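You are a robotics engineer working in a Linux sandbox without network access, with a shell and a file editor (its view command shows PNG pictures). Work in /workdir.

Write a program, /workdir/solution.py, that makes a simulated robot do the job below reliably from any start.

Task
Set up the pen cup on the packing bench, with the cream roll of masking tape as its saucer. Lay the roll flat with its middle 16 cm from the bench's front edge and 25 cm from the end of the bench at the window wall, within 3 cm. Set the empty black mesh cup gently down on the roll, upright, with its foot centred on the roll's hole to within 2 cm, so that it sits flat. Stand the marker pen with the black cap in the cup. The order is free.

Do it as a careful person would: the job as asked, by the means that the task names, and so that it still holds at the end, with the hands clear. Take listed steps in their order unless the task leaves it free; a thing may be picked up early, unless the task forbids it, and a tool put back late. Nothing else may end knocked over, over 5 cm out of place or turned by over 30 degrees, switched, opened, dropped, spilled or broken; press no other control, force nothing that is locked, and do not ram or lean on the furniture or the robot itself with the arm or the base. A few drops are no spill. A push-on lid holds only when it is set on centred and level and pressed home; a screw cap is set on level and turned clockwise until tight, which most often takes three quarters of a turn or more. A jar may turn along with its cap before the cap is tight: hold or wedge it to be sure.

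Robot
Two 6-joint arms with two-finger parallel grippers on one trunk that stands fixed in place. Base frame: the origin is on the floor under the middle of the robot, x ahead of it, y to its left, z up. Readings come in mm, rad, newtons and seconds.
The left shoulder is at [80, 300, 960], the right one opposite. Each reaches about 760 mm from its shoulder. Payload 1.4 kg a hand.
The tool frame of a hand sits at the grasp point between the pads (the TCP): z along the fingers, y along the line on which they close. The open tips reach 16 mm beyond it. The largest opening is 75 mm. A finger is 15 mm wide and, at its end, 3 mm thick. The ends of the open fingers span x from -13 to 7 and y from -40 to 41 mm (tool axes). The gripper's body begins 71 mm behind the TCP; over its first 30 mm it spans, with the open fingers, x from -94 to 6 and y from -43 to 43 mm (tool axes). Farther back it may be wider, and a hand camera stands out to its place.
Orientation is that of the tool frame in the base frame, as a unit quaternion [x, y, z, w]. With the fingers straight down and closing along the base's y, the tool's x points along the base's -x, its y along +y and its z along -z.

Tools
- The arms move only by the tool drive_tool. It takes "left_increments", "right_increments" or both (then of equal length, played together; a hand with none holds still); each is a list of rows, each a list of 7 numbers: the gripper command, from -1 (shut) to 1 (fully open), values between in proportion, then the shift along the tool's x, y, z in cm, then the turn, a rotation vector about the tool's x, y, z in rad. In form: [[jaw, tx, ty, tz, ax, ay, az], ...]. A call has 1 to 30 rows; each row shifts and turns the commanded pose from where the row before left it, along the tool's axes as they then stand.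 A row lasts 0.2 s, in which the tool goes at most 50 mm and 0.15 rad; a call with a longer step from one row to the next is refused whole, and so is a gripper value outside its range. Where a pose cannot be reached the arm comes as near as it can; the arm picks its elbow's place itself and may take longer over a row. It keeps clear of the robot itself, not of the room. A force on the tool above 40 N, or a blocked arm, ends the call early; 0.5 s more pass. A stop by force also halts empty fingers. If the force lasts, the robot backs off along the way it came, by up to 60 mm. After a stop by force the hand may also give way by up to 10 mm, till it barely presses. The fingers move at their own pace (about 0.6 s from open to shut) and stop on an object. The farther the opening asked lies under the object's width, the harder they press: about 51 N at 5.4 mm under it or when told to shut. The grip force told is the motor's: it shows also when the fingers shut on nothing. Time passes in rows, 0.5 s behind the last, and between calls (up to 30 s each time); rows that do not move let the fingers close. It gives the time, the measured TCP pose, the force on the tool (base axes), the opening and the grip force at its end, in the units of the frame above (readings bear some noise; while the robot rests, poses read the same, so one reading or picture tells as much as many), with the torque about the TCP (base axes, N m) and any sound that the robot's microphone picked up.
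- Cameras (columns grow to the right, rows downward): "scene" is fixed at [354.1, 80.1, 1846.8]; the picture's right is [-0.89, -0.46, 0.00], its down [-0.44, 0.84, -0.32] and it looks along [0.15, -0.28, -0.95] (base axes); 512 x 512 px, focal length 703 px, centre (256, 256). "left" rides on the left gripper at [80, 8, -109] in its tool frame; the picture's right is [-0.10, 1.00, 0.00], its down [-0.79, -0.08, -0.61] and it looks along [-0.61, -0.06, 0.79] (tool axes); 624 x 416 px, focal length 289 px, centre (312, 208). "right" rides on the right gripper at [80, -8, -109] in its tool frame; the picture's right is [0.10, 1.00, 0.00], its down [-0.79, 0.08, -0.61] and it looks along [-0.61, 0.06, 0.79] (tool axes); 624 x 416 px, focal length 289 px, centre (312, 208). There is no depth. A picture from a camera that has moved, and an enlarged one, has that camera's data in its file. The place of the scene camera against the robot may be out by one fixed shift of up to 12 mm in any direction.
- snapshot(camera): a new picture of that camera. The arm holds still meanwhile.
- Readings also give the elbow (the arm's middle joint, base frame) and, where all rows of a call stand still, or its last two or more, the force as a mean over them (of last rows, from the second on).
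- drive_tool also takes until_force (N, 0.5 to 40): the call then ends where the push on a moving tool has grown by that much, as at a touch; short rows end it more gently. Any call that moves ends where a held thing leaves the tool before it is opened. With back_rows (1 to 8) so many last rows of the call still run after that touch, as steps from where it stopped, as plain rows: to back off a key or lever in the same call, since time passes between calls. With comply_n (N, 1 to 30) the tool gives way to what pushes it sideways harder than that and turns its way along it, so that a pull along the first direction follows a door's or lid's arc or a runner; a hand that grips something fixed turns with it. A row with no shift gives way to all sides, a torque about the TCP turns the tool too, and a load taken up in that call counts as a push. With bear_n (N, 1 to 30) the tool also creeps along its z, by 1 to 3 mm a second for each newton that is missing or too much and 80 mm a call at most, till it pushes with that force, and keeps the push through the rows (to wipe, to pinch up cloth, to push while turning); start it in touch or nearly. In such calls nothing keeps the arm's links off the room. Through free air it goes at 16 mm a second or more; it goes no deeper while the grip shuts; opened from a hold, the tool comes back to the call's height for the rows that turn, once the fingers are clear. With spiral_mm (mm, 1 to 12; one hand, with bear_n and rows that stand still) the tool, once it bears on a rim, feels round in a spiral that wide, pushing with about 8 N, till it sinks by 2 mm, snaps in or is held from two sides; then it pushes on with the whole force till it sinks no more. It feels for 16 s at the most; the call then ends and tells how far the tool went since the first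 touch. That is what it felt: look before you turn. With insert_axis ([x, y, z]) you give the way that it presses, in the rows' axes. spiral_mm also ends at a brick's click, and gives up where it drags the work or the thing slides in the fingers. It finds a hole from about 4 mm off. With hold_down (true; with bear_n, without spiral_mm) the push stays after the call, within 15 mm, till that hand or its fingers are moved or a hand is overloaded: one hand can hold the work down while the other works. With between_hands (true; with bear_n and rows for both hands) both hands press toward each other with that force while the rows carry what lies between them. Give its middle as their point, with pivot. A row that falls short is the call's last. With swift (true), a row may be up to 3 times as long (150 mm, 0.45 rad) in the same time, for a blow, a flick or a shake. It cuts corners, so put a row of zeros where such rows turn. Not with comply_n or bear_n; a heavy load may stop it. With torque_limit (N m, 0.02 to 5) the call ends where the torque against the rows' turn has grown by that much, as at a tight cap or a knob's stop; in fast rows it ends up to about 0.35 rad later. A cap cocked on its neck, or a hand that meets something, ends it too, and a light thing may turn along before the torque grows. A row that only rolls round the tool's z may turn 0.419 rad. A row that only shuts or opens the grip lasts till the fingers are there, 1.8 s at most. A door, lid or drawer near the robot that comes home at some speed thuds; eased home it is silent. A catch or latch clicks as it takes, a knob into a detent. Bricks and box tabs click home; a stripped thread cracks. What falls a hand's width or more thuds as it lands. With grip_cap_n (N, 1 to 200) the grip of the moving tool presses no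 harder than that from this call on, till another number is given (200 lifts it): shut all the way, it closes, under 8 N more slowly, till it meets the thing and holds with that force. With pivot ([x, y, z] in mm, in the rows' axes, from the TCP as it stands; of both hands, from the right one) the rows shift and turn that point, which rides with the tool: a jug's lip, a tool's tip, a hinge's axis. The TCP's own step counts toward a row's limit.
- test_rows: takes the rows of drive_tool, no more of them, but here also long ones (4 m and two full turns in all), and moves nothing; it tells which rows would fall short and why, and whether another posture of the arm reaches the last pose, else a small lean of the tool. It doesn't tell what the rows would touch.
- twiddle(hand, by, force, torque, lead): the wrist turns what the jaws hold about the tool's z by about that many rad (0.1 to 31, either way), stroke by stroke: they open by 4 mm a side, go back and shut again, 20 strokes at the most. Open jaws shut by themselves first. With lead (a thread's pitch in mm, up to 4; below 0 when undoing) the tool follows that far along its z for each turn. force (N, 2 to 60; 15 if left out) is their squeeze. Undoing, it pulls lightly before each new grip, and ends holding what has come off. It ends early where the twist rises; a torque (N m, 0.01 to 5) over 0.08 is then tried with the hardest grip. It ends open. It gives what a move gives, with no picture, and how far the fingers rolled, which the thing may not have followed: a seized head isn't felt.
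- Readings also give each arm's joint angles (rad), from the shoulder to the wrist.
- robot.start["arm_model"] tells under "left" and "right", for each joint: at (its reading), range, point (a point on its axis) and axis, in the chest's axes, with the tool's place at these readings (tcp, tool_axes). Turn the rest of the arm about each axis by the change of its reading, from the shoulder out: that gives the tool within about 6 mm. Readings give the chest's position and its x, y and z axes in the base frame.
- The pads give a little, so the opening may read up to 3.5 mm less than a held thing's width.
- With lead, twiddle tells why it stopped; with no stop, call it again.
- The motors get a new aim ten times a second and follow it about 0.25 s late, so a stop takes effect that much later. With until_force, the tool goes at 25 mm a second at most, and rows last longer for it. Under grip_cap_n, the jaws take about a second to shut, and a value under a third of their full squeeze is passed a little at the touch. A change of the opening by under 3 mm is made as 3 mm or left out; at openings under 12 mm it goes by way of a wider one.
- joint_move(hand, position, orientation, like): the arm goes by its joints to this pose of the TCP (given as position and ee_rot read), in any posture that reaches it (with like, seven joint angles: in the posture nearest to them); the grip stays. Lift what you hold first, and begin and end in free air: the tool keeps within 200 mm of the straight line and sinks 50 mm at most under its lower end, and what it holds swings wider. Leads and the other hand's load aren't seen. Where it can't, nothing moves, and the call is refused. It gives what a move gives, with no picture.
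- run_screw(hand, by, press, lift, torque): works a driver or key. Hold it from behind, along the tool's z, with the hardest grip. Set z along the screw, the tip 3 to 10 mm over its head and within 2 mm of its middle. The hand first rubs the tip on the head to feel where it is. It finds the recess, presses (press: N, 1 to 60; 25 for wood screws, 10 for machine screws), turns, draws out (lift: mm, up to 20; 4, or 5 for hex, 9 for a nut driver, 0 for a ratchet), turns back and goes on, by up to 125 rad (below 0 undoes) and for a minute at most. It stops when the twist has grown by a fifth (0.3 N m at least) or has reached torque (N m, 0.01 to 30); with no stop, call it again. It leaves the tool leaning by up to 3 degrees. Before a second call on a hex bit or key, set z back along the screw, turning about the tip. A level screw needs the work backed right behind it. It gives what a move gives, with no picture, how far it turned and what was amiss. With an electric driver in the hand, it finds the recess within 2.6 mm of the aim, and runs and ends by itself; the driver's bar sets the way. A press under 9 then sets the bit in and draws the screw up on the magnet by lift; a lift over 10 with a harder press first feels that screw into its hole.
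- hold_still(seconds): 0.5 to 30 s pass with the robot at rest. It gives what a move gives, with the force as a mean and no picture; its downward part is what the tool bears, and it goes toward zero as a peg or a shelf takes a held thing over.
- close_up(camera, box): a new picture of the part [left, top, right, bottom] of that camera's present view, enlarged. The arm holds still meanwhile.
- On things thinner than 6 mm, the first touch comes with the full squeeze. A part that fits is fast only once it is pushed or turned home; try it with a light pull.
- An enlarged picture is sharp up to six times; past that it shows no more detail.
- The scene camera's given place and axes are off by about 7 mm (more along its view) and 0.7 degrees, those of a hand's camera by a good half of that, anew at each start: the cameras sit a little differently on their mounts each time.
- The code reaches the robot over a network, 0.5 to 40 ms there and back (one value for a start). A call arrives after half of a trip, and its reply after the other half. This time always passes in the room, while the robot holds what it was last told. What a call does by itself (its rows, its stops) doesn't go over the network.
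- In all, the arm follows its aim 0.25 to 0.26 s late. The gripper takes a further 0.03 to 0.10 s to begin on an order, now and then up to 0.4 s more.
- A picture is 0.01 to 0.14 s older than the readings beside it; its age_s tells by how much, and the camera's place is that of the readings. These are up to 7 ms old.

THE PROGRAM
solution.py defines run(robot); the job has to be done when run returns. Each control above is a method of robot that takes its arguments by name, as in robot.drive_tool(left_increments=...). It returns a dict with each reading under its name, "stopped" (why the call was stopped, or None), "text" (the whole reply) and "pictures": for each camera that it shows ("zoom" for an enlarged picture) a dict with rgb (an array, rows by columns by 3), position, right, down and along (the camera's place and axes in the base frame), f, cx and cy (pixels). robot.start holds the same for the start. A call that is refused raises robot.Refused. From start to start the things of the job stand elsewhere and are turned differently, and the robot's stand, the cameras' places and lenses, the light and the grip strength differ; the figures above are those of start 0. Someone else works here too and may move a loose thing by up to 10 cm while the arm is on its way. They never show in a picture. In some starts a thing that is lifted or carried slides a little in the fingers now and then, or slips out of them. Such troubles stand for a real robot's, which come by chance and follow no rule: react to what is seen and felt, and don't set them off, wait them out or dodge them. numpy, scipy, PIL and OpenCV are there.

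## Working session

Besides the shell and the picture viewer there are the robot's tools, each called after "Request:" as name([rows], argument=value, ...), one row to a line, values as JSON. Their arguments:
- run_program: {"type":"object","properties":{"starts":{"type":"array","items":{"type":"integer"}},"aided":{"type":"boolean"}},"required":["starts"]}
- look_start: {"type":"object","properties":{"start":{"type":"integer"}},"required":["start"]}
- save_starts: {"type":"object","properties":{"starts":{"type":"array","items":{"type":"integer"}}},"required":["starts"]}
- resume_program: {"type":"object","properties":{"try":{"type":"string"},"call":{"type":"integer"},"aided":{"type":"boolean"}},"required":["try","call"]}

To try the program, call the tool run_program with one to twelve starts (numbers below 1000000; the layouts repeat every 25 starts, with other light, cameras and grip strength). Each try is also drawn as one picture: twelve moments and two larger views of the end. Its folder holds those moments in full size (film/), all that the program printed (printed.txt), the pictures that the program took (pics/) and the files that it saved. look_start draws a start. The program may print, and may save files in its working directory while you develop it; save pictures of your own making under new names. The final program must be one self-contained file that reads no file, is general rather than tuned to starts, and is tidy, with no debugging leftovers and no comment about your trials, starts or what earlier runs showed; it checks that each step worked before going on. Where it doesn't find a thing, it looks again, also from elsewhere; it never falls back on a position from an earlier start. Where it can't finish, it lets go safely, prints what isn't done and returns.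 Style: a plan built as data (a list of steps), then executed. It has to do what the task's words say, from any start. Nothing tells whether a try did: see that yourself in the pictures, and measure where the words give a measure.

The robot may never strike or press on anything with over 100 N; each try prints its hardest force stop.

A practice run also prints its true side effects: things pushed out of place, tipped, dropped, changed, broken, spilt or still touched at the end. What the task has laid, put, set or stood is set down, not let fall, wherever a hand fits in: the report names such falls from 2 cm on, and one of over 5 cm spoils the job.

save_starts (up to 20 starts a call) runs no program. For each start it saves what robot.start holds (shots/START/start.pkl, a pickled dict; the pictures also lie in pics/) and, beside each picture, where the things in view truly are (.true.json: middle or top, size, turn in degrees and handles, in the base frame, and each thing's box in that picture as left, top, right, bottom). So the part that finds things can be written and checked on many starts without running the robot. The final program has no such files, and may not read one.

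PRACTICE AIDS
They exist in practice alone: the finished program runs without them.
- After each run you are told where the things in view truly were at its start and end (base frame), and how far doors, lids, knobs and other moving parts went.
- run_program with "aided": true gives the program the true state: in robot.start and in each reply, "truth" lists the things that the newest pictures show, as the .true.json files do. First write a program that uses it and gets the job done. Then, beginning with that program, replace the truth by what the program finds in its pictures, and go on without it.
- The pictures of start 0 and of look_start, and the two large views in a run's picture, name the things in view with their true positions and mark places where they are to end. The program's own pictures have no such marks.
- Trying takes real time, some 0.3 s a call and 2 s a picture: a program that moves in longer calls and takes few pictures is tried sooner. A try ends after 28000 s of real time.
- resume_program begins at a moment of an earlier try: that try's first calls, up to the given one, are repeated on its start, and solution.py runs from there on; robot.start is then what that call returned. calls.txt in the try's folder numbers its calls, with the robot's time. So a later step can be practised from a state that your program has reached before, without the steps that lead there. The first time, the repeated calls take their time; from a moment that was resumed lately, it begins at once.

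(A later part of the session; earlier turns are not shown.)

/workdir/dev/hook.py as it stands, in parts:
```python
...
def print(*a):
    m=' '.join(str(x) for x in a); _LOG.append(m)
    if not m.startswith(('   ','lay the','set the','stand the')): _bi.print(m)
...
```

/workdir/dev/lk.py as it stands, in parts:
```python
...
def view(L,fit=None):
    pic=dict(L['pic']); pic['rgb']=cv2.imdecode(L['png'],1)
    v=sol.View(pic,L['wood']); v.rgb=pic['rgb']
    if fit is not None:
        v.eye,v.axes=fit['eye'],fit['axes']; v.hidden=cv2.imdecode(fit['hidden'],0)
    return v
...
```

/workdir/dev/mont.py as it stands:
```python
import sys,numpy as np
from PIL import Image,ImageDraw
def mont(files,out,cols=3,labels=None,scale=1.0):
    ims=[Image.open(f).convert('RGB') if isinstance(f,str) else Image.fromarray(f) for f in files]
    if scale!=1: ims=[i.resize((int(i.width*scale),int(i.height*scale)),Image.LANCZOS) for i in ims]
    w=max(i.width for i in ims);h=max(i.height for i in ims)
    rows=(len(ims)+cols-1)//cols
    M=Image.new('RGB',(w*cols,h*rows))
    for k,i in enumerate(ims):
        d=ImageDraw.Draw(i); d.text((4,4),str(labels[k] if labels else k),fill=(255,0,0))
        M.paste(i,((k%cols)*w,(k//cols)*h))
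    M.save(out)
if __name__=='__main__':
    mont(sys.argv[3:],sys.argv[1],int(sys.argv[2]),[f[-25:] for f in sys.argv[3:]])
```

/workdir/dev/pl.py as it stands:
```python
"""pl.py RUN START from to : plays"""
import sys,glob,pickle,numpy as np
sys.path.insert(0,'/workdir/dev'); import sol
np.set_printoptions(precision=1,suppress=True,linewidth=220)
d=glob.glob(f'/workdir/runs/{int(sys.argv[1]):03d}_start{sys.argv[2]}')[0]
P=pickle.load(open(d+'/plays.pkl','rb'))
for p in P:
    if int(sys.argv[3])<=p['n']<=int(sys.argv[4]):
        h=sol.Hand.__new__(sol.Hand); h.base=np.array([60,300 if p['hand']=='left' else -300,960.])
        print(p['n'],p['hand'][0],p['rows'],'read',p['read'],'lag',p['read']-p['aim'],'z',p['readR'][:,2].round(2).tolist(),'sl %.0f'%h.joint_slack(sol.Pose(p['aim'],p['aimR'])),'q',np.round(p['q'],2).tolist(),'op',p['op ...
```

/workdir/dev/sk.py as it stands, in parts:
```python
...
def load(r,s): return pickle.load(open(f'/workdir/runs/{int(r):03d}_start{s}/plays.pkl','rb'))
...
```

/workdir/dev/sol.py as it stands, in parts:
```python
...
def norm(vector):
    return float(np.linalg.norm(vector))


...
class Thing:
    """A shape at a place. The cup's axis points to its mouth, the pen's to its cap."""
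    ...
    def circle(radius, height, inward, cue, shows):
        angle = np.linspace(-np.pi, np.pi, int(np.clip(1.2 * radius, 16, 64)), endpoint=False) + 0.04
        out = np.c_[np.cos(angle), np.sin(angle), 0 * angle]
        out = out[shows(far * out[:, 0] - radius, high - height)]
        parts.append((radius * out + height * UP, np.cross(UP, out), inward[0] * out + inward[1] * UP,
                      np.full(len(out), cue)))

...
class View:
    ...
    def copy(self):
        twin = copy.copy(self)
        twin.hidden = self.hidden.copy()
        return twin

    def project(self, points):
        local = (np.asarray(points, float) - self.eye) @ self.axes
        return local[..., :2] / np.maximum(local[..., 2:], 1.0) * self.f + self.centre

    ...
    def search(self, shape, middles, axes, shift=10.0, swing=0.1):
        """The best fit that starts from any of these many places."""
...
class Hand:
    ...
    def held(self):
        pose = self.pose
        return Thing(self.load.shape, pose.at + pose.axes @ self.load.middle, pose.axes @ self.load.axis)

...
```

View /workdir/runs/036_start55/film.png

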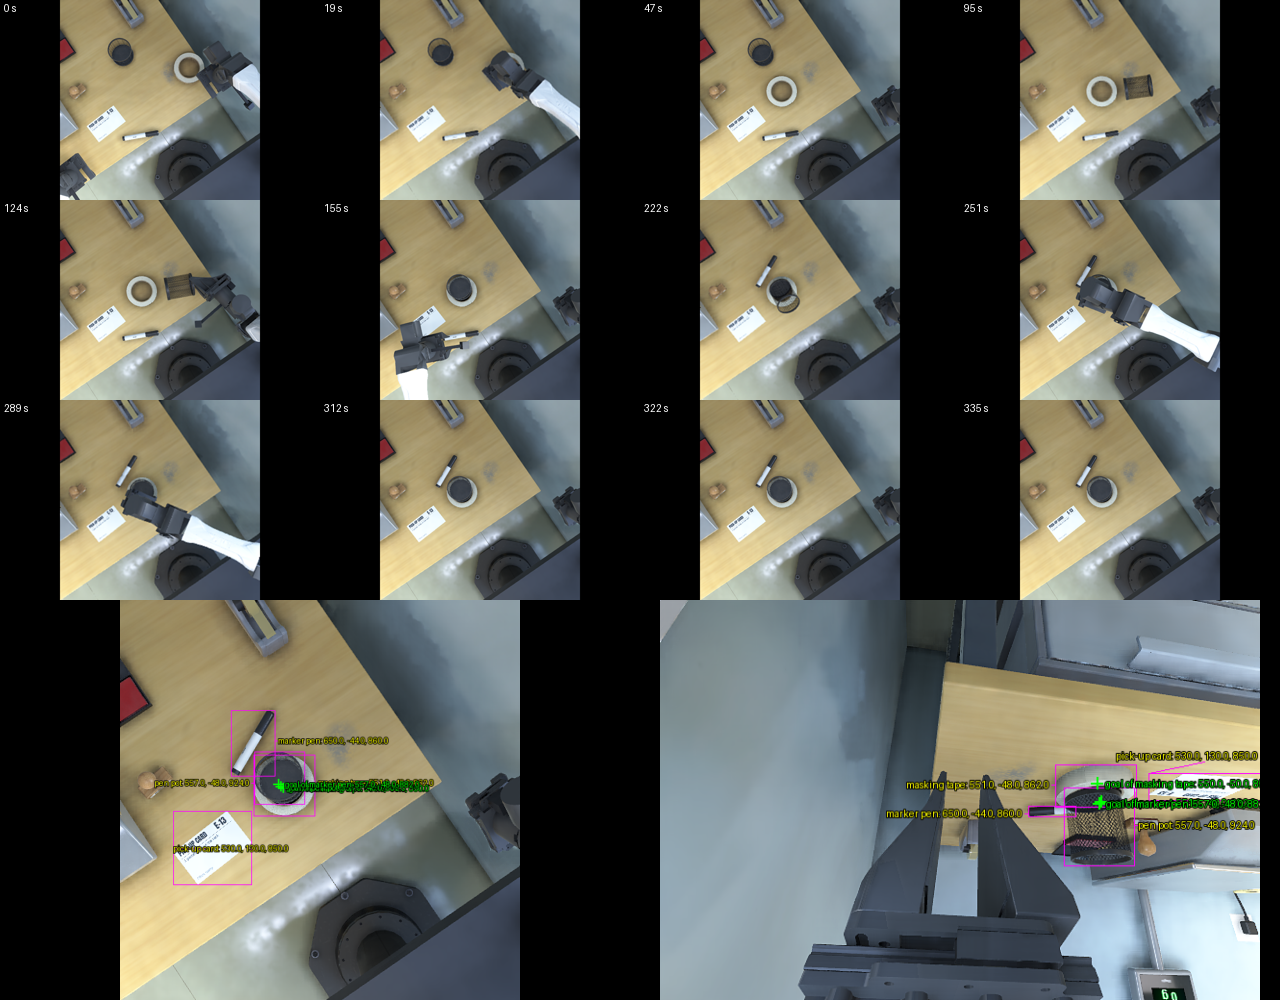

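```bash
cd /workdir && cat dev/lk.py | head -30; python3 dev/lk.py 036/55 49 51 52 53; python3 dev/pl.py 036 55 147 182 | cut -c1-200 | sed 's/q \[[^]]*\]//' | head -16
```

```text
import sys,pickle,glob,numpy as np,cv2
sys.path.insert(0,'/workdir/dev')
import sol
from mont import mont
SH={'roll':sol.ROLL,'cup':sol.CUP,'pen':sol.PEN}
def load(run):
    r,_,st=str(run).partition('/'); d=glob.glob(f'/workdir/runs/{int(r):03d}_start{st or "*"}')[0]
    return pickle.load(open(d+'/looks.pkl','rb'))
def view(L,fit=None):
    pic=dict(L['pic']); pic['rgb']=cv2.imdecode(L['png'],1)
    v=sol.View(pic,L['wood']); v.rgb=pic['rgb']
    if fit is not None:
        v.eye,v.axes=fit['eye'],fit['axes']; v.hidden=cv2.imdecode(fit['hidden'],0)
    return v
def pts(v,thing):
    p,t,i,c=sol.outline(thing,v.eye); fr=sol.eye_frames(thing.middle,thing.axis,v.eye)
    return v.project(thing.middle+p@fr)
def draw(v,things,zoom=False,k=2,size=620,mask=True):
    P=[pts(v,t) for t,_ in things]
    x0,y0,x1,y1=0,0,v.width,v.height
    if zoom and P:
        a=np.concatenate(P[-1:]); lo=a.min(0)-20; hi=a.max(0)+20; c=(lo+hi)/2; h=max(hi-lo)/2
        x0,y0,x1,y1=max(0,int(c[0]-h)),max(0,int(c[1]-h)),min(v.width,int(c[0]+h)),min(v.height,int(c[1]+h))
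        if x1-x0<10 or y1-y0<10: x0,y0,x1,y1=0,0,v.width,v.height
    k=size/max(x1-x0,y1-y0)
    im=v.rgb.copy()
    if mask:
        e=cv2.morphologyEx(v.hidden,cv2.MORPH_GRADIENT,np.ones((2,2),np.uint8))>0; im[e]=(im[e]*0.5+np.array([0,60,127])).astype(np.uint8)
    im=cv2.resize(im[y0:y1,x0:x1],None,fx=k,fy=k,interpolation=cv2.INTER_CUBIC)
    for p,(t,col) in zip(P,things):
147 l 2 read [444.3  90.2 866.2] lag [ 3.3 -3.5  5.6] z [-0.07, -0.16, -0.98] sl 43  op 15.5 Fz 2.7 ([423.0, 45.0, 859.0], 5)
148 l 7 read [434.   94.4 876.3] lag [-3.6 -1.3 -8.3] z [-0.11, -0.15, -0.98] sl 36  op 15.5 Fz -1.8 ([413.0, 49.0, 869.0], 3)
149 l 5 read [441.1  93.  891.1] lag [-3.3 -0.5 -7.4] z [-0.07, -0.16, -0.99] sl 35  op 15.5 Fz -3.0 ([420.0, 48.0, 883.0], 5)
152 l 22 read [ 496.9    7.5 1016.9] lag [ 1.6  0.7 -7.5] z [0.66, -0.48, -0.58] sl 105  op 15.5 Fz -0.2 ([506.0, -4.0, 952.0], 92)
155 l 10 read [ 497.     5.9 1130.2] lag [ 1.7 -0.9 -8.9] z [0.74, -0.53, -0.41] sl 82  op 15.5 Fz -5.2 ([515.0, -12.0, 1070.0], 102)
157 l 10 read [ 577.7  -46.3 1142.7] lag [-0.3  2.4  2.3] z [0.75, -0.54, -0.39] sl 7  op 15.5 Fz -6.8 ([598.0, -66.0, 1083.0], 103)
158 l 1 read [ 579.2  -49.3 1131.1] lag [-0.9  2.6  1.8] z [0.74, -0.54, -0.41] sl 5  op 15.5 Fz 1.7 ([598.0, -68.0, 1070.0], 102)
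159 l 5 read [ 581.6  -51.9 1104.6] lag [  1.3   0.2 -12.7] z [0.73, -0.53, -0.44] sl 12  op 15.5 Fz -0.4 ([598.0, -70.0, 1042.0], 100)
160 l 5 read [ 580.3  -51.2 1094.8] lag [  0.9  -0.3 -10.5] z [0.73, -0.53, -0.42] sl 24  op 15.5 Fz 4.7 ([598.0, -70.0, 1032.0], 101)
161 l 5 read [ 580.2  -51.  1083.2] lag [  1.1  -0.9 -10.1] z [0.73, -0.54, -0.41] sl 33  op 15.5 Fz 1.4 ([597.0, -70.0, 1022.0], 101)
162 l 5 read [ 579.2  -50.1 1069.6] lag [  0.3  -0.6 -11.7] z [0.74, -0.53, -0.41] sl 40  op 15.5 Fz 2.2 ([597.0, -69.0, 1008.0], 102)
163 l 5 read [ 580.2  -50.7 1059.7] lag [ 1.  -1.5 -9.6] z [0.74, -0.54, -0.41] sl 47  op 15.5 Fz 1.6 ([598.0, -70.0, 998.0], 102)
164 l 5 read [ 578.9  -49.9 1048.8] lag [-0.  -1.2 -8.5] z [0.74, -0.54, -0.41] sl 54  op 15.5 Fz 2.4 ([597.0, -69.0, 987.0], 102)
165 l 5 read [ 580.3  -48.8 1038. ] lag [ 0.9 -0.3 -7.3] z [0.74, -0.53, -0.41] sl 59  op 15.5 Fz 2.5 ([597.0, -69.0, 977.0], 102)
166 l 5 read [ 579.   -49.3 1023.7] lag [-0.1 -0.4 -9.6] z [0.74, -0.53, -0.41] sl 65  op 15.5 Fz 1.7 ([597.0, -68.0, 963.0], 102)
167 l 1 read [ 579.2  -50.1 1023.6] lag [-0.2 -1.  -5.7] z [0.74, -0.54, -0.4] sl 66  op 15.5 Fz 2.4 ([598.0, -69.0, 962.0], 102)
```

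View /workdir/view/a.png

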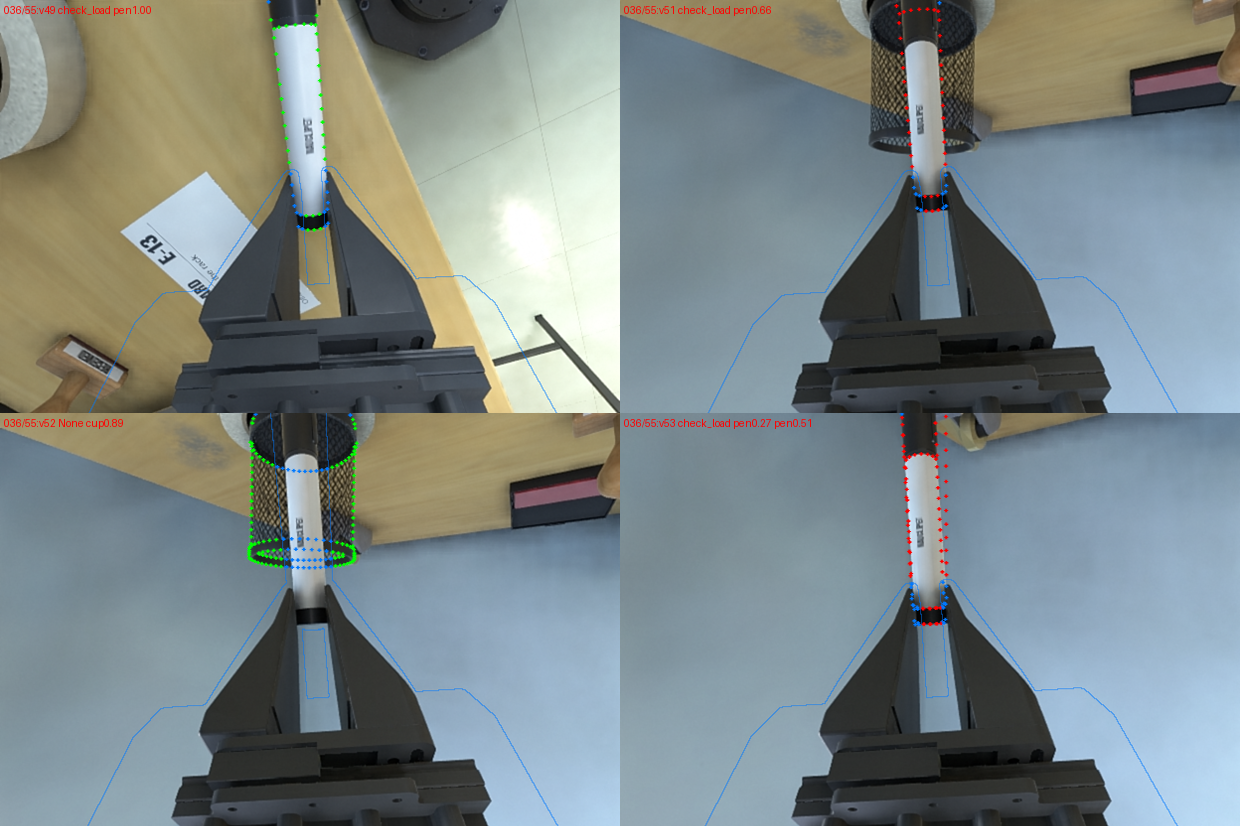

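```bash
cd /workdir
cat dev/hook.py | cut -c1-200 | head -135; python3 - <<'E'
import glob,re,numpy as np
rows=[]
for f in sorted(glob.glob('runs/*/log.txt')):
    if int(f[5:8])<12: continue
    L=open(f).read().split('\n')
    for i,l in enumerate(L):
        if 'check_load' in l and i:
            m=re.search(r'search (\w+) .* q([\d.]+) s([\d.]+)',L[i-1]); e=re.search(r'err \[([^\]]*)\]',l)
            if m and e: rows.append((f[5:-8],m[1],float(m[2]),float(m[3]),np.array(e[1].split(),float),l))
for sh in ('roll','cup','pen'):
    R=[r for r in rows if r[1]==sh]; q=np.array([r[2] for r in R]); e=np.array([np.linalg.norm(r[4]) for r in R])
    print(sh,len(R),'q pct',np.percentile(q,[0,2,10,50]).round(2),'err pct',np.percentile(e,[50,90,98,100]).round(1))
    for r in R:
        if r[2]<{'pen':.62}.get(sh,.47): print('   ',r[0],r[2],r[3],r[4],r[5][:70])
E
```

```text
# ======== development hook ========
import pickle as _pk, time as _tm, traceback as _tb
import builtins as _bi
_LOG=[]
def print(*a):
    m=' '.join(str(x) for x in a); _LOG.append(m)
    if not m.startswith(('   ','lay the','set the','stand the')): _bi.print(m)
np.set_printoptions(precision=1,suppress=True,linewidth=220)
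_T={}; _LOOKS=[]; _S={'t':0,'n':0,'npic':0,'job':None}
_NAME={'roll':'masking tape','cup':'pen pot','pen':'marker pen'}
def _tr():
    return ' '.join(f"{k}{[int(x) for x in _T[n]['centre']]}t{_T[n]['tilt']}" for k,n in _NAME.items() if n in _T)
class _Proxy:
    def __init__(s,r): s._r=r; s.start=r.start; s.Refused=r.Refused; s._up(r.start)
    def _up(s,rep):
        for t in rep.get('truth',[]) or []:
            o=_T.get(t['name']); _T[t['name']]=t; j=_S['job']
            if o and j and t['name'] in _NAME.values() and norm(np.subtract(o['centre'],t['centre']))>8 and not any(h.load and _NAME[h.load.shape.name]==t['name'] for h in j.hands) and _S.get('rel')!=
                print(f"   ** TRUE MOVE {t['name']} {o['centre']} yaw {o['yaw']} -> {t['centre']} yaw {t['yaw']} call {_S['n']} tag {_S.get('tag')}")
            if _S.get('rel')==t['name']: _S['rel']=None
        _S['t']=rep.get('t',_S['t'])
    def __getattr__(s,n):
        f=getattr(s._r,n)
        def g(**k):
            rep=f(**k); _S['rep']=rep; s._up(rep); _S['n']+=1
            if rep.get('stopped') or 'sound' in rep.get('text','').lower() or 'short' in rep.get('text',''): print('   !! call',_S['n'],rep.get('stopped'),[l for l in rep['text'].split('\n') if not l.
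            return rep
        return g
_vi=View.__init__
def _vinit(s,picture,wood=None):
    _vi(s,picture,wood); s._png=cv2.imencode('.png',picture['rgb'])[1]; s._pic={k:v for k,v in picture.items() if k!='rgb'}; s._id=_S['npic']; _S['npic']+=1; s._fits=[]; _S['view']=s
    _LOOKS.append(dict(png=s._png,pic=s._pic,wood=wood,fits=s._fits,truth={k:dict(_T[n]) for k,n in _NAME.items() if n in _T},call=_S['n'],tag=_S.get('tag')))
View.__init__=_vinit
def _rec(v,fit,guess=None):
    v._fits.append(dict(eye=v.eye,axes=v.axes,hidden=cv2.imencode('.png',v.hidden)[1],shape=fit.shape.name,middle=fit.middle,axis=fit.axis,q=fit.quality,share=fit.share,guess=None if guess is None els
_se=View.search
def _search(s,shape,*a,**k):
    _S['in']=True; f=_se(s,shape,*a,**k); _S['in']=False; _rec(s,f,_S.pop('guess',None))
    print(f"      v{s._id} search {shape.name} {f.middle} {f.axis.round(2).tolist()} q{f.quality:.2f} s{f.share:.2f}"); return f
View.search=_search
_sn=View.search_near
def _near(s,g,*a,**k): _S['guess']=g; return _sn(s,g,*a,**k)
View.search_near=_near
_rf=View.refine
def _refine(s,g,*a,**k):
    f=_rf(s,g,*a,**k)
    if not _S.get('in'): _rec(s,f,g); print(f"      v{s._id} refine {f.shape.name} d{f.middle-g.middle} q{f.quality:.2f} s{f.share:.2f}")
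    return f
View.refine=_refine
def _wrap(cls,name,after):
    f=getattr(cls,name)
    def g(s,*a,**k):
        old=_S.get('tag')
        if cls is Job: _S['tag']=name
        try: r=f(s,*a,**k)
        finally: _S['tag']=old
        m=after(s,r,*a,**k)
        if m: print(f"   [{_S['n']} t{_S['t']:.0f}] {name}: {m}")
        return r
    setattr(cls,name,g)
_deg=lambda R:np.degrees(rotvec_of(R))
def _err(t):
    n=_NAME[t.shape.name]
    return t.middle-_T[n]['centre']-_S.get('off',0) if n in _T else None
def _sv(s,r):
    if _NAME['roll'] in _T: _S['off']=level(s.things[ROLL].middle-_T[_NAME['roll']]['centre'])
    m=f"corner {s.bench.corner[:2]} {np.degrees(np.arctan2(s.bench.ways[0][1],s.bench.ways[0][0])):.1f} dz {s.scene_shift[2]:.1f} "+' '.join(f"{t.shape.name} {s.bench.local(t.middle)} z{t.middle[2]:.0
    return m
_wrap(Job,'survey',_sv)
_wrap(Hand,'match',lambda s,r,seen,known,pose:f"{s.name} {seen.shape.name} d{seen.middle-known.middle} {np.degrees(angle_between(seen.axis,known.axis)):.1f}deg bias {s.bias} twist {_deg(s.twist)} moun
_wrap(Hand,'sink',lambda s,r,pose,*a:f"miss {s.pose.at-pose.at} {_deg(s.pose.axes@pose.axes.T)} lag {s.read.at-s.aim.at} F {s.bearing}")
_wrap(Hand,'reach',lambda s,r,pose,*a,**k:f"miss {s.pose.at-pose.at} {_deg(s.pose.axes@pose.axes.T)} lag {s.read.at-s.aim.at}" if norm(s.pose.at-pose.at)>(a[0] if a else 2) else None)
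_wrap(Hand,'set_jaw',lambda s,r,o:f"{o:.0f} -> {s.opening}" if o==0 else None)
_wrap(Job,'choose',lambda s,r,*a:None if r[0] is None else f"{r[0].name} tilt {np.degrees(r[1].tilt):.0f} turn {np.degrees(r[1].turn):.0f} side {r[1].side}")
_wrap(Job,'check_load',lambda s,r,h,*a:f"{h.load.middle} {h.load.axis.round(3).tolist()} tilt {np.degrees(h.held.tilt):.1f} err {_err(h.held)} open {h.opening} TRUE {_tr()}")
_ji=Job.__init__
def _jinit(s,r): _ji(s,r); _S['job']=s
Job.__init__=_jinit
_jr=Job.release
def _rel(s,h):
    _S['rel']=n=_NAME[h.load.shape.name]; a=_T[n]['centre'] if n in _T else None; _jr(s,h)
    if a: print('   release',n,'fell',np.subtract(_T[n]['centre'],a))
Job.release=_rel
_wrap(Job,'recheck',lambda s,r,sh:'saw '+' '.join(x.name for x in r))
for _n in ('sight','release','make_safe'): _wrap(Job,_n,lambda *a:None)
_PL=[]
_pl=Hand.play
def _play(s,rows):
    try: _pl(s,rows)
    finally: _PL.append(dict(n=_S['n'],t=_S['t'],hand=s.name,aim=s.aim.at.copy(),aimR=s.aim.axes.copy(),read=s.read.at.copy(),readR=s.read.axes.copy(),pose=s.pose.at.copy(),force=_S['rep'].get(s.name+
Hand.play=_play
_sk=Hand.sink
def _sink(s,pose,*a,**k):
    _S['sink']=(_S['n'],pose.at.copy())
    try: return _sk(s,pose,*a,**k)
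    finally: _S['sink']=None
Hand.sink=_sink
_run=run
def run(robot):
    t0=_tm.process_time()
    try: _run(_Proxy(robot))
    except Exception: _tb.print_exc(); print(_tb.format_exc()); print('CRASH')
    print('cpu',round(_tm.process_time()-t0,1),'calls',_S['n'],'pics',_S['npic'])
    open('log.txt','w').write('\n'.join(_LOG)+'\n')
    _pk.dump(_LOOKS,open('looks.pkl','wb')); _pk.dump(_PL,open('plays.pkl','wb'))
_tv=Job.travel
def _travel(s,h,end,margin,*a):
    try: _tv(s,h,end,margin,*a)
    except Trouble as e:
        if 'clear way' in str(e): print(f"   NOWAY from {h.aimed.at} sl {h.slack(h.aimed):.1f} to {end.at} z {end.axes[:,2].round(2).tolist()} sl {h.slack(end):.1f} lack {s.bench.lack_of(h,end,3):.0f}
        raise
Job.travel=_travel
roll 117 q pct [0.71 0.72 0.81 0.98] err pct [2.  4.6 8.7 9.3]
cup 168 q pct [0.71 0.75 0.81 0.89] err pct [ 2.9  7.2 13.8 19.1]
pen 182 q pct [0.23 0.41 0.44 0.97] err pct [ 4.8 13.3 24.  25.5]
    012_start0 0.46 0.51 [-1.5  2.6  4.7]    [104 t111] check_load: [48.7  0.9 11.9] [1.0, 0.013, 0.001] tilt 16
    012_start1 0.45 0.51 [-2.6  0.4  2.4]    [120 t129] check_load: [48.1  0.  21.6] [0.978, 0.001, 0.209] tilt 
    012_start16 0.41 0.47 [-4.1 -2.8  5.9]    [109 t120] check_load: [49.1 -0.1 17.9] [0.991, -0.0, 0.132] tilt 1
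    012_start21 0.44 0.5 [-3.7  3.8  6.8]    [154 t169] check_load: [48.3 -0.2 12.8] [0.999, -0.001, 0.047] tilt
    012_start3 0.44 0.5 [-1.8  5.6  2.7]    [129 t147] check_load: [48.2 -0.2 15.8] [0.993, 0.001, 0.122] tilt 
    012_start4 0.44 0.5 [-2.5 -0.9  4.6]    [115 t124] check_load: [49.   1.  10.2] [0.999, 0.017, 0.028] tilt 
    012_start5 0.49 0.51 [-0.9  2.2  3.2]    [116 t133] check_load: [48.9 -0.4 20.9] [0.981, 0.016, 0.196] tilt 
    012_start9 0.45 0.49 [ 2.6 -1.2  1.2]    [121 t135] check_load: [48.2  0.  21.6] [0.978, -0.001, 0.211] tilt
    013_start28 0.47 0.53 [-3.8  5.1  3.4]    [117 t133] check_load: [49.5  0.7 14.4] [0.996, 0.008, 0.09] tilt 1
    013_start35 0.44 0.5 [-5.7 -3.5  4.6]    [144 t161] check_load: [50.8 -0.4  9.1] [0.997, -0.006, -0.074] til
    013_start36 0.46 0.51 [-2.1 -0.3  3.8]    [145 t168] check_load: [47.8 -0.8 20.7] [0.99, -0.012, 0.14] tilt 1
    013_start41 0.56 0.51 [-3.3 -2.7  5.5]    [113 t125] check_load: [48.7  0.9 17.8] [0.992, 0.009, 0.125] tilt 
    013_start42 0.47 0.47 [1.5 2.1 2.9]    [104 t112] check_load: [48.5 -0.3  5.6] [0.997, -0.001, -0.071] til
    013_start43 0.52 0.56 [-1.3  2.9  6.9]    [144 t160] check_load: [46.1  0.  16.2] [0.996, 0.001, 0.086] tilt 
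    013_start46 0.37 0.49 [-4.9  3.7  6.1]    [119 t134] check_load: [51.4 -0.5 15.1] [0.995, -0.007, 0.096] tilt
    013_start47 0.44 0.5 [-3.2 -2.9  4.4]    [130 t149] check_load: [48.7  0.5 14.6] [0.998, 0.008, 0.068] tilt 
    013_start48 0.44 0.5 [-3.   2.7  2.6]    [155 t171] check_load: [46.9 -0.3 18.3] [0.989, -0.001, 0.15] tilt 
    014_start26 0.46 0.51 [-1.1  1.5  3. ]    [187 t206] check_load: [48.   0.2 17.5] [0.989, 0.005, 0.145] tilt 
    014_start27 0.47 0.53 [0.6 0.5 3.3]    [133 t148] check_load: [48.3  0.9 19. ] [0.987, 0.002, 0.163] tilt 
    014_start29 0.47 0.53 [-2.2  1.   3.5]    [182 t211] check_load: [49.4  0.5 10.3] [1.0, 0.007, 0.023] tilt 16
    014_start30 0.44 0.5 [-1.1  1.5  2.8]    [122 t132] check_load: [48.3  1.1 19. ] [0.988, 0.01, 0.152] tilt 1
    014_start31 0.53 0.5 [-0.7 -0.2  2.4]    [179 t194] check_load: [43.2  0.4 23.3] [0.961, 0.004, 0.275] tilt 
    014_start32 0.44 0.53 [-9.9 -3.3  7.3]    [108 t123] check_load: [46.4 -0.5 12.3] [1.0, -0.004, -0.004] tilt 
    014_start33 0.44 0.53 [-4.9 -5.   5.5]    [153 t174] check_load: [47.   0.4  8.9] [0.997, 0.004, -0.072] tilt
    014_start34 0.42 0.5 [ 0.9 -2.9  2.2]    [134 t144] check_load: [50.5 -0.5 20. ] [0.984, -0.007, 0.18] tilt 
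    014_start41 0.49 0.5 [-4.6 -4.7  6.5]    [126 t133] check_load: [49.5  0.3 16.6] [0.994, -0.003, 0.111] tilt
    014_start48 0.43 0.49 [-3.3  2.9  2.9]    [117 t128] check_load: [46.4 -0.2 17.6] [0.989, 0.0, 0.147] tilt 16
    015_start25 0.43 0.49 [-2.4 -1.9  3.6]    [282 t308] check_load: [50.5  0.4  9.2] [1.0, 0.003, 0.008] tilt 16
    015_start37 0.47 0.53 [-2.9  0.1  3.6]    [250 t284] check_load: [48.2 -1.1 13.4] [1.0, -0.004, 0.016] tilt 1
    015_start39 0.49 0.54 [-0.1  2.   1.5]    [301 t345] check_load: [49.4  0.3 13.9] [0.997, 0.007, 0.078] tilt 
    015_start42 0.44 0.5 [-0.6 -2.3  0.4]    [253 t283] check_load: [48.3 -1.2 20.2] [0.982, -0.013, 0.191] tilt
    021_start117 0.41 0.51 [2.  2.4 1.7]    [39 t183] check_load: [51.9  1.  18.6] [0.997, 0.001, 0.082] tilt 1
    025_start137 0.41 0.47 [-1.4  2.7  3.1]    [180 t322] check_load: [46.7 -0.2 21.1] [0.978, 0.008, 0.207] tilt 
    026_start50 0.51 0.54 [-5.  -0.7  4.2]    [152 t178] check_load: [47.9  0.5  3.9] [0.988, 0.007, -0.152] tilt
    026_start51 0.53 0.53 [ 2.8 -1.8  1.9]    [160 t180] check_load: [47.2 -0.7 22.9] [0.961, -0.007, 0.277] tilt
    026_start61 0.46 0.51 [-0.8 -3.3  3.9]    [208 t230] check_load: [48.1  0.1 15.4] [0.992, -0.003, 0.126] tilt
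    026_start63 0.44 0.5 [ 1.  -0.6  2.3]    [182 t214] check_load: [49.1 -1.2 12.4] [0.999, -0.013, 0.053] tilt
    027_start137 0.41 0.47 [-4.1  2.6  3.4]    [76 t130] check_load: [47.  -0.5 17.4] [0.989, 0.005, 0.145] tilt 1
    031_start54 0.44 0.5 [-0.6  1.2  4.8]    [191 t220] check_load: [48.3 -0.  11.4] [0.999, -0.002, 0.043] tilt
    031_start57 0.23 0.44 [-3.6 -1.4  7. ]    [173 t214] check_load: [47.1  0.7 17.2] [0.998, 0.009, 0.059] tilt 
    031_start66 0.49 0.51 [1.  0.7 5.6]    [215 t238] check_load: [49.6 -0.1 20.9] [0.983, -0.005, 0.186] tilt
    031_start71 0.46 0.51 [-2.3  4.8  6. ]    [247 t298] check_load: [48.4  0.4 23.1] [0.968, 0.007, 0.252] tilt 
    031_start73 0.43 0.49 [-2.   2.6  2.9]    [197 t244] check_load: [46.8  0.3 17.8] [0.989, 0.009, 0.15] tilt 1
    032_start71 0.44 0.5 [-3.4  3.3  7.2]    [231 t280] check_load: [48.8 -0.5 21.5] [0.981, 0.002, 0.192] tilt 
    032_start73 0.46 0.51 [-4.5  0.4  4.2]    [204 t225] check_load: [48.   0.9 18.3] [0.991, 0.01, 0.137] tilt 1
    035_start73 0.46 0.51 [-1.4  1.2  3.5]    [92 t201] check_load: [47.8  0.6 20.2] [0.983, 0.0, 0.185] tilt 168
    036_start50 0.47 0.53 [2.2 3.  3.9]    [200 t219] check_load: [46.9  0.3 13.1] [1.0, 0.006, 0.027] tilt 16
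    036_start51 0.44 0.5 [ 2.1 -2.3  2.5]    [180 t204] check_load: [48.2 -0.1 20.5] [0.977, -0.004, 0.212] tilt
    036_start53 0.5 0.5 [-6.   4.5  1.5]    [226 t260] check_load: [47.3  0.2 21.6] [-0.973, -0.011, -0.231] ti
    036_start55 0.51 0.62 [-20.2  13.8  -1.4]    [156 t185] check_load: [50.8  1.5 33.6] [0.97, 0.033, 0.242] tilt 1
    036_start61 0.41 0.47 [-3.2 -2.2  4.4]    [158 t185] check_load: [49.5 -0.2 16.4] [0.99, 0.0, 0.14] tilt 168.
    036_start63 0.43 0.49 [ 0.4 -1.8  1.8]    [196 t225] check_load: [50.7 -0.6 11.8] [0.997, -0.013, 0.072] tilt
```

```bash
cd /workdir; cat > dev/held.py <<'E'
"""collect check_load looks -> /tmp/held.pkl"""
import sys,pickle,glob,numpy as np
sys.path.insert(0,'/workdir/dev')
out=[]
for d in sorted(glob.glob('/workdir/runs/*_start*')):
    if int(d.split('/')[-1][:3])<12: continue
    try: LL=pickle.load(open(d+'/looks.pkl','rb')); P=pickle.load(open(d+'/plays.pkl','rb'))
    except Exception: continue
    for i,L in enumerate(LL):
        if L['tag']=='check_load' and L['fits']:
            f=L['fits'][0]; p=[p for p in P if p['n']<=L['call']][-1]
            pa=np.array([L['pic'][k] for k in ('right','down','along')],float).T
            axes=f['axes']@(p['readR'].T@pa).T
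            out.append(dict(L,run=d.split('/')[-1],i=i,at=p['pose'],axes=axes,open=p['open'],hand=p['hand']))
pickle.dump(out,open('/tmp/held.pkl','wb')); print(len(out))
E
python3 dev/held.py; python3 - <<'E'
import sys,pickle,numpy as np,cv2,itertools
sys.path.insert(0,'dev'); import sol,lk
D=[d for d in pickle.load(open('/tmp/held.pkl','rb')) if d['fits'][0]['shape']=='pen']
print(D[0]['fits'][0]['guess'])
for run,g in itertools.groupby(D,lambda d:d['run']):
    s=[]
    for d in g:
        v=lk.view(d,d['fits'][0]); gr=v.rgb.astype(np.float32).mean(2)
        x=np.arange(-40,100,.25); pts=d['at']+np.c_[x,0*x,5+0*x]@d['axes'].T
        px=v.project(pts); ok=px[:,1]>1; px=px[ok]
        pr=cv2.remap(cv2.GaussianBlur(gr,(0,0),1.5),px[None].astype(np.float32),None,cv2.INTER_LINEAR)[0]
        st=np.r_[np.zeros(4),pr[8:]-pr[:-8],np.zeros(4)]; y=px[:,1]
        a=np.where(y>150,st,0).argmax(); b=np.where(y<110,-st,0).argmax()
        s.append((round(y[a]),round(y[b])))
    a=np.array(s)
    if np.ptp(a,axis=0).max()>3: print(run,s)
print(len({d['run'] for d in D}))
E
```

```text
467
(array([401.4479702 , -37.93491212, 880.28076965]), array([ 0.06353017, -0.99797638, -0.00265659]))
013_start31 [(223, 28), (204, 16), (170, 77), (176, 16)]
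014_start29 [(224, 35), (223, 38), (224, 39), (224, 38)]
015_start25 [(196, 43), (209, 42), (216, 31), (217, 31), (212, 18), (214, 23), (214, 24), (214, 24)]
015_start37 [(224, 52), (224, 13), (223, 49), (223, 49), (219, 47), (219, 46), (220, 46)]
015_start39 [(207, 63), (224, 54), (226, 48), (226, 48), (225, 47), (223, 43), (224, 44), (223, 44)]
015_start42 [(232, 67), (231, 66), (221, 18), (220, 18), (222, 22), (222, 22), (222, 21)]
031_start57 [(209, 64), (209, 67), (209, 17)]
036_start53 [(219, 40), (220, 41), (200, 12), (187, 5), (199, 60)]
036_start55 [(217, 25), (196, 43), (196, 43)]
53
```

```bash
cd /workdir && python3 - <<'E'
import sys,pickle,numpy as np,cv2,itertools
sys.path.insert(0,'dev'); import sol,lk
D=[d for d in pickle.load(open('/tmp/held.pkl','rb')) if d['fits'][0]['shape']=='pen']
ims=[]
for d in D:
    if d['run'] in ('013_start31','031_start57','036_start53','036_start55'):
        v=lk.view(d,d['fits'][0]); im=v.rgb[0:280,212:412].copy()
        for f in d['fits'][-1:]:
            for p in lk.pts(v,sol.Thing(sol.PEN,f['middle'],f['axis'])): cv2.circle(im,(int(p[0]-212+.5),int(p[1]+.5)),1,(255,0,0),-1)
        cv2.putText(im,f"{d['run'][:3]}/{d['run'][9:]} q{f['q']:.2f} t{d['truth']['pen']['tilt']}",(2,275),0,.45,(255,255,0),1)
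        ims.append(im)
while len(ims)%5: ims.append(ims[0]*0)
im=np.vstack([np.hstack(ims[k:k+5]) for k in range(0,len(ims),5)])
cv2.imwrite('view/a.png',cv2.resize(im,None,fx=1.25,fy=1.25)[...,::-1])
E
grep -h 'check_load\|stopped\|fell' runs/013_start31/log.txt runs/036_start53/log.txt | grep -A1 'open 1[4-6]' | cut -c1-130
```

```text
   [146 t160] check_load: [44.3 -1.2 26.2] [0.943, -0.0, 0.331] tilt 91.0 err [-1.4 -2.   0.6] open 15.4 TRUE roll[552, -49, 862]t
   !! call 148 stopped in row 11 (right hand): the held thing left the tool; the commanded pose is now the measured one ['stopped 
--
   [176 t199] check_load: [46.5 -0.3 18.9] [-0.985, 0.003, -0.17] tilt 90.6 err [-0.4 -3.4  1.9] open 16.7 TRUE roll[552, -49, 862
   [179 t205] check_load: [47.   0.2 22.4] [-0.976, -0.004, -0.218] tilt 22.8 err [ 5.8 -3.1  0.6] open 16.7 TRUE roll[552, -49, 8
   [182 t208] check_load: [50.  -0.3 16.1] [-0.988, 0.004, -0.152] tilt 15.9 err [-4.5 -0.6  1.3] open 16.7 TRUE roll[552, -49, 86
   release marker pen fell [ 1.  0. -1.]
--
   [161 t182] check_load: [46.3 -0.7 20.4] [0.985, -0.003, 0.171] tilt 89.7 err [-0.3 -0.7  1.1] open 15.7 TRUE roll[558, -50, 862
   !! call 163 stopped in row 4 (right hand): the held thing left the tool; the commanded pose is now the measured one ['stopped i
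--
   [190 t215] check_load: [46.3 -0.9 20.8] [0.984, -0.004, 0.18] tilt 90.1 err [-0.8 -0.8  0.8] open 15.7 TRUE roll[558, -50, 862]
   !! call 192 stopped in row 16 (right hand): the held thing left the tool; the commanded pose is now the measured one ['stopped 
--
   [219 t250] check_load: [42.9  1.7 28.2] [-0.952, -0.008, -0.305] tilt 90.4 err [0.6 1.  1.8] open 16.7 TRUE roll[558, -50, 862]
   [222 t256] check_load: [47.3  0.2 21.6] [-0.973, -0.011, -0.231] tilt 24.7 err [ 4.8 -2.4  6.7] open 16.7 TRUE roll[558, -50, 8
   [226 t260] check_load: [47.3  0.2 21.6] [-0.973, -0.011, -0.231] tilt 11.9 err [-6.   4.5  1.5] open 16.7 TRUE roll[558, -50, 8
   release marker pen fell [-2. -2.  0.]
```

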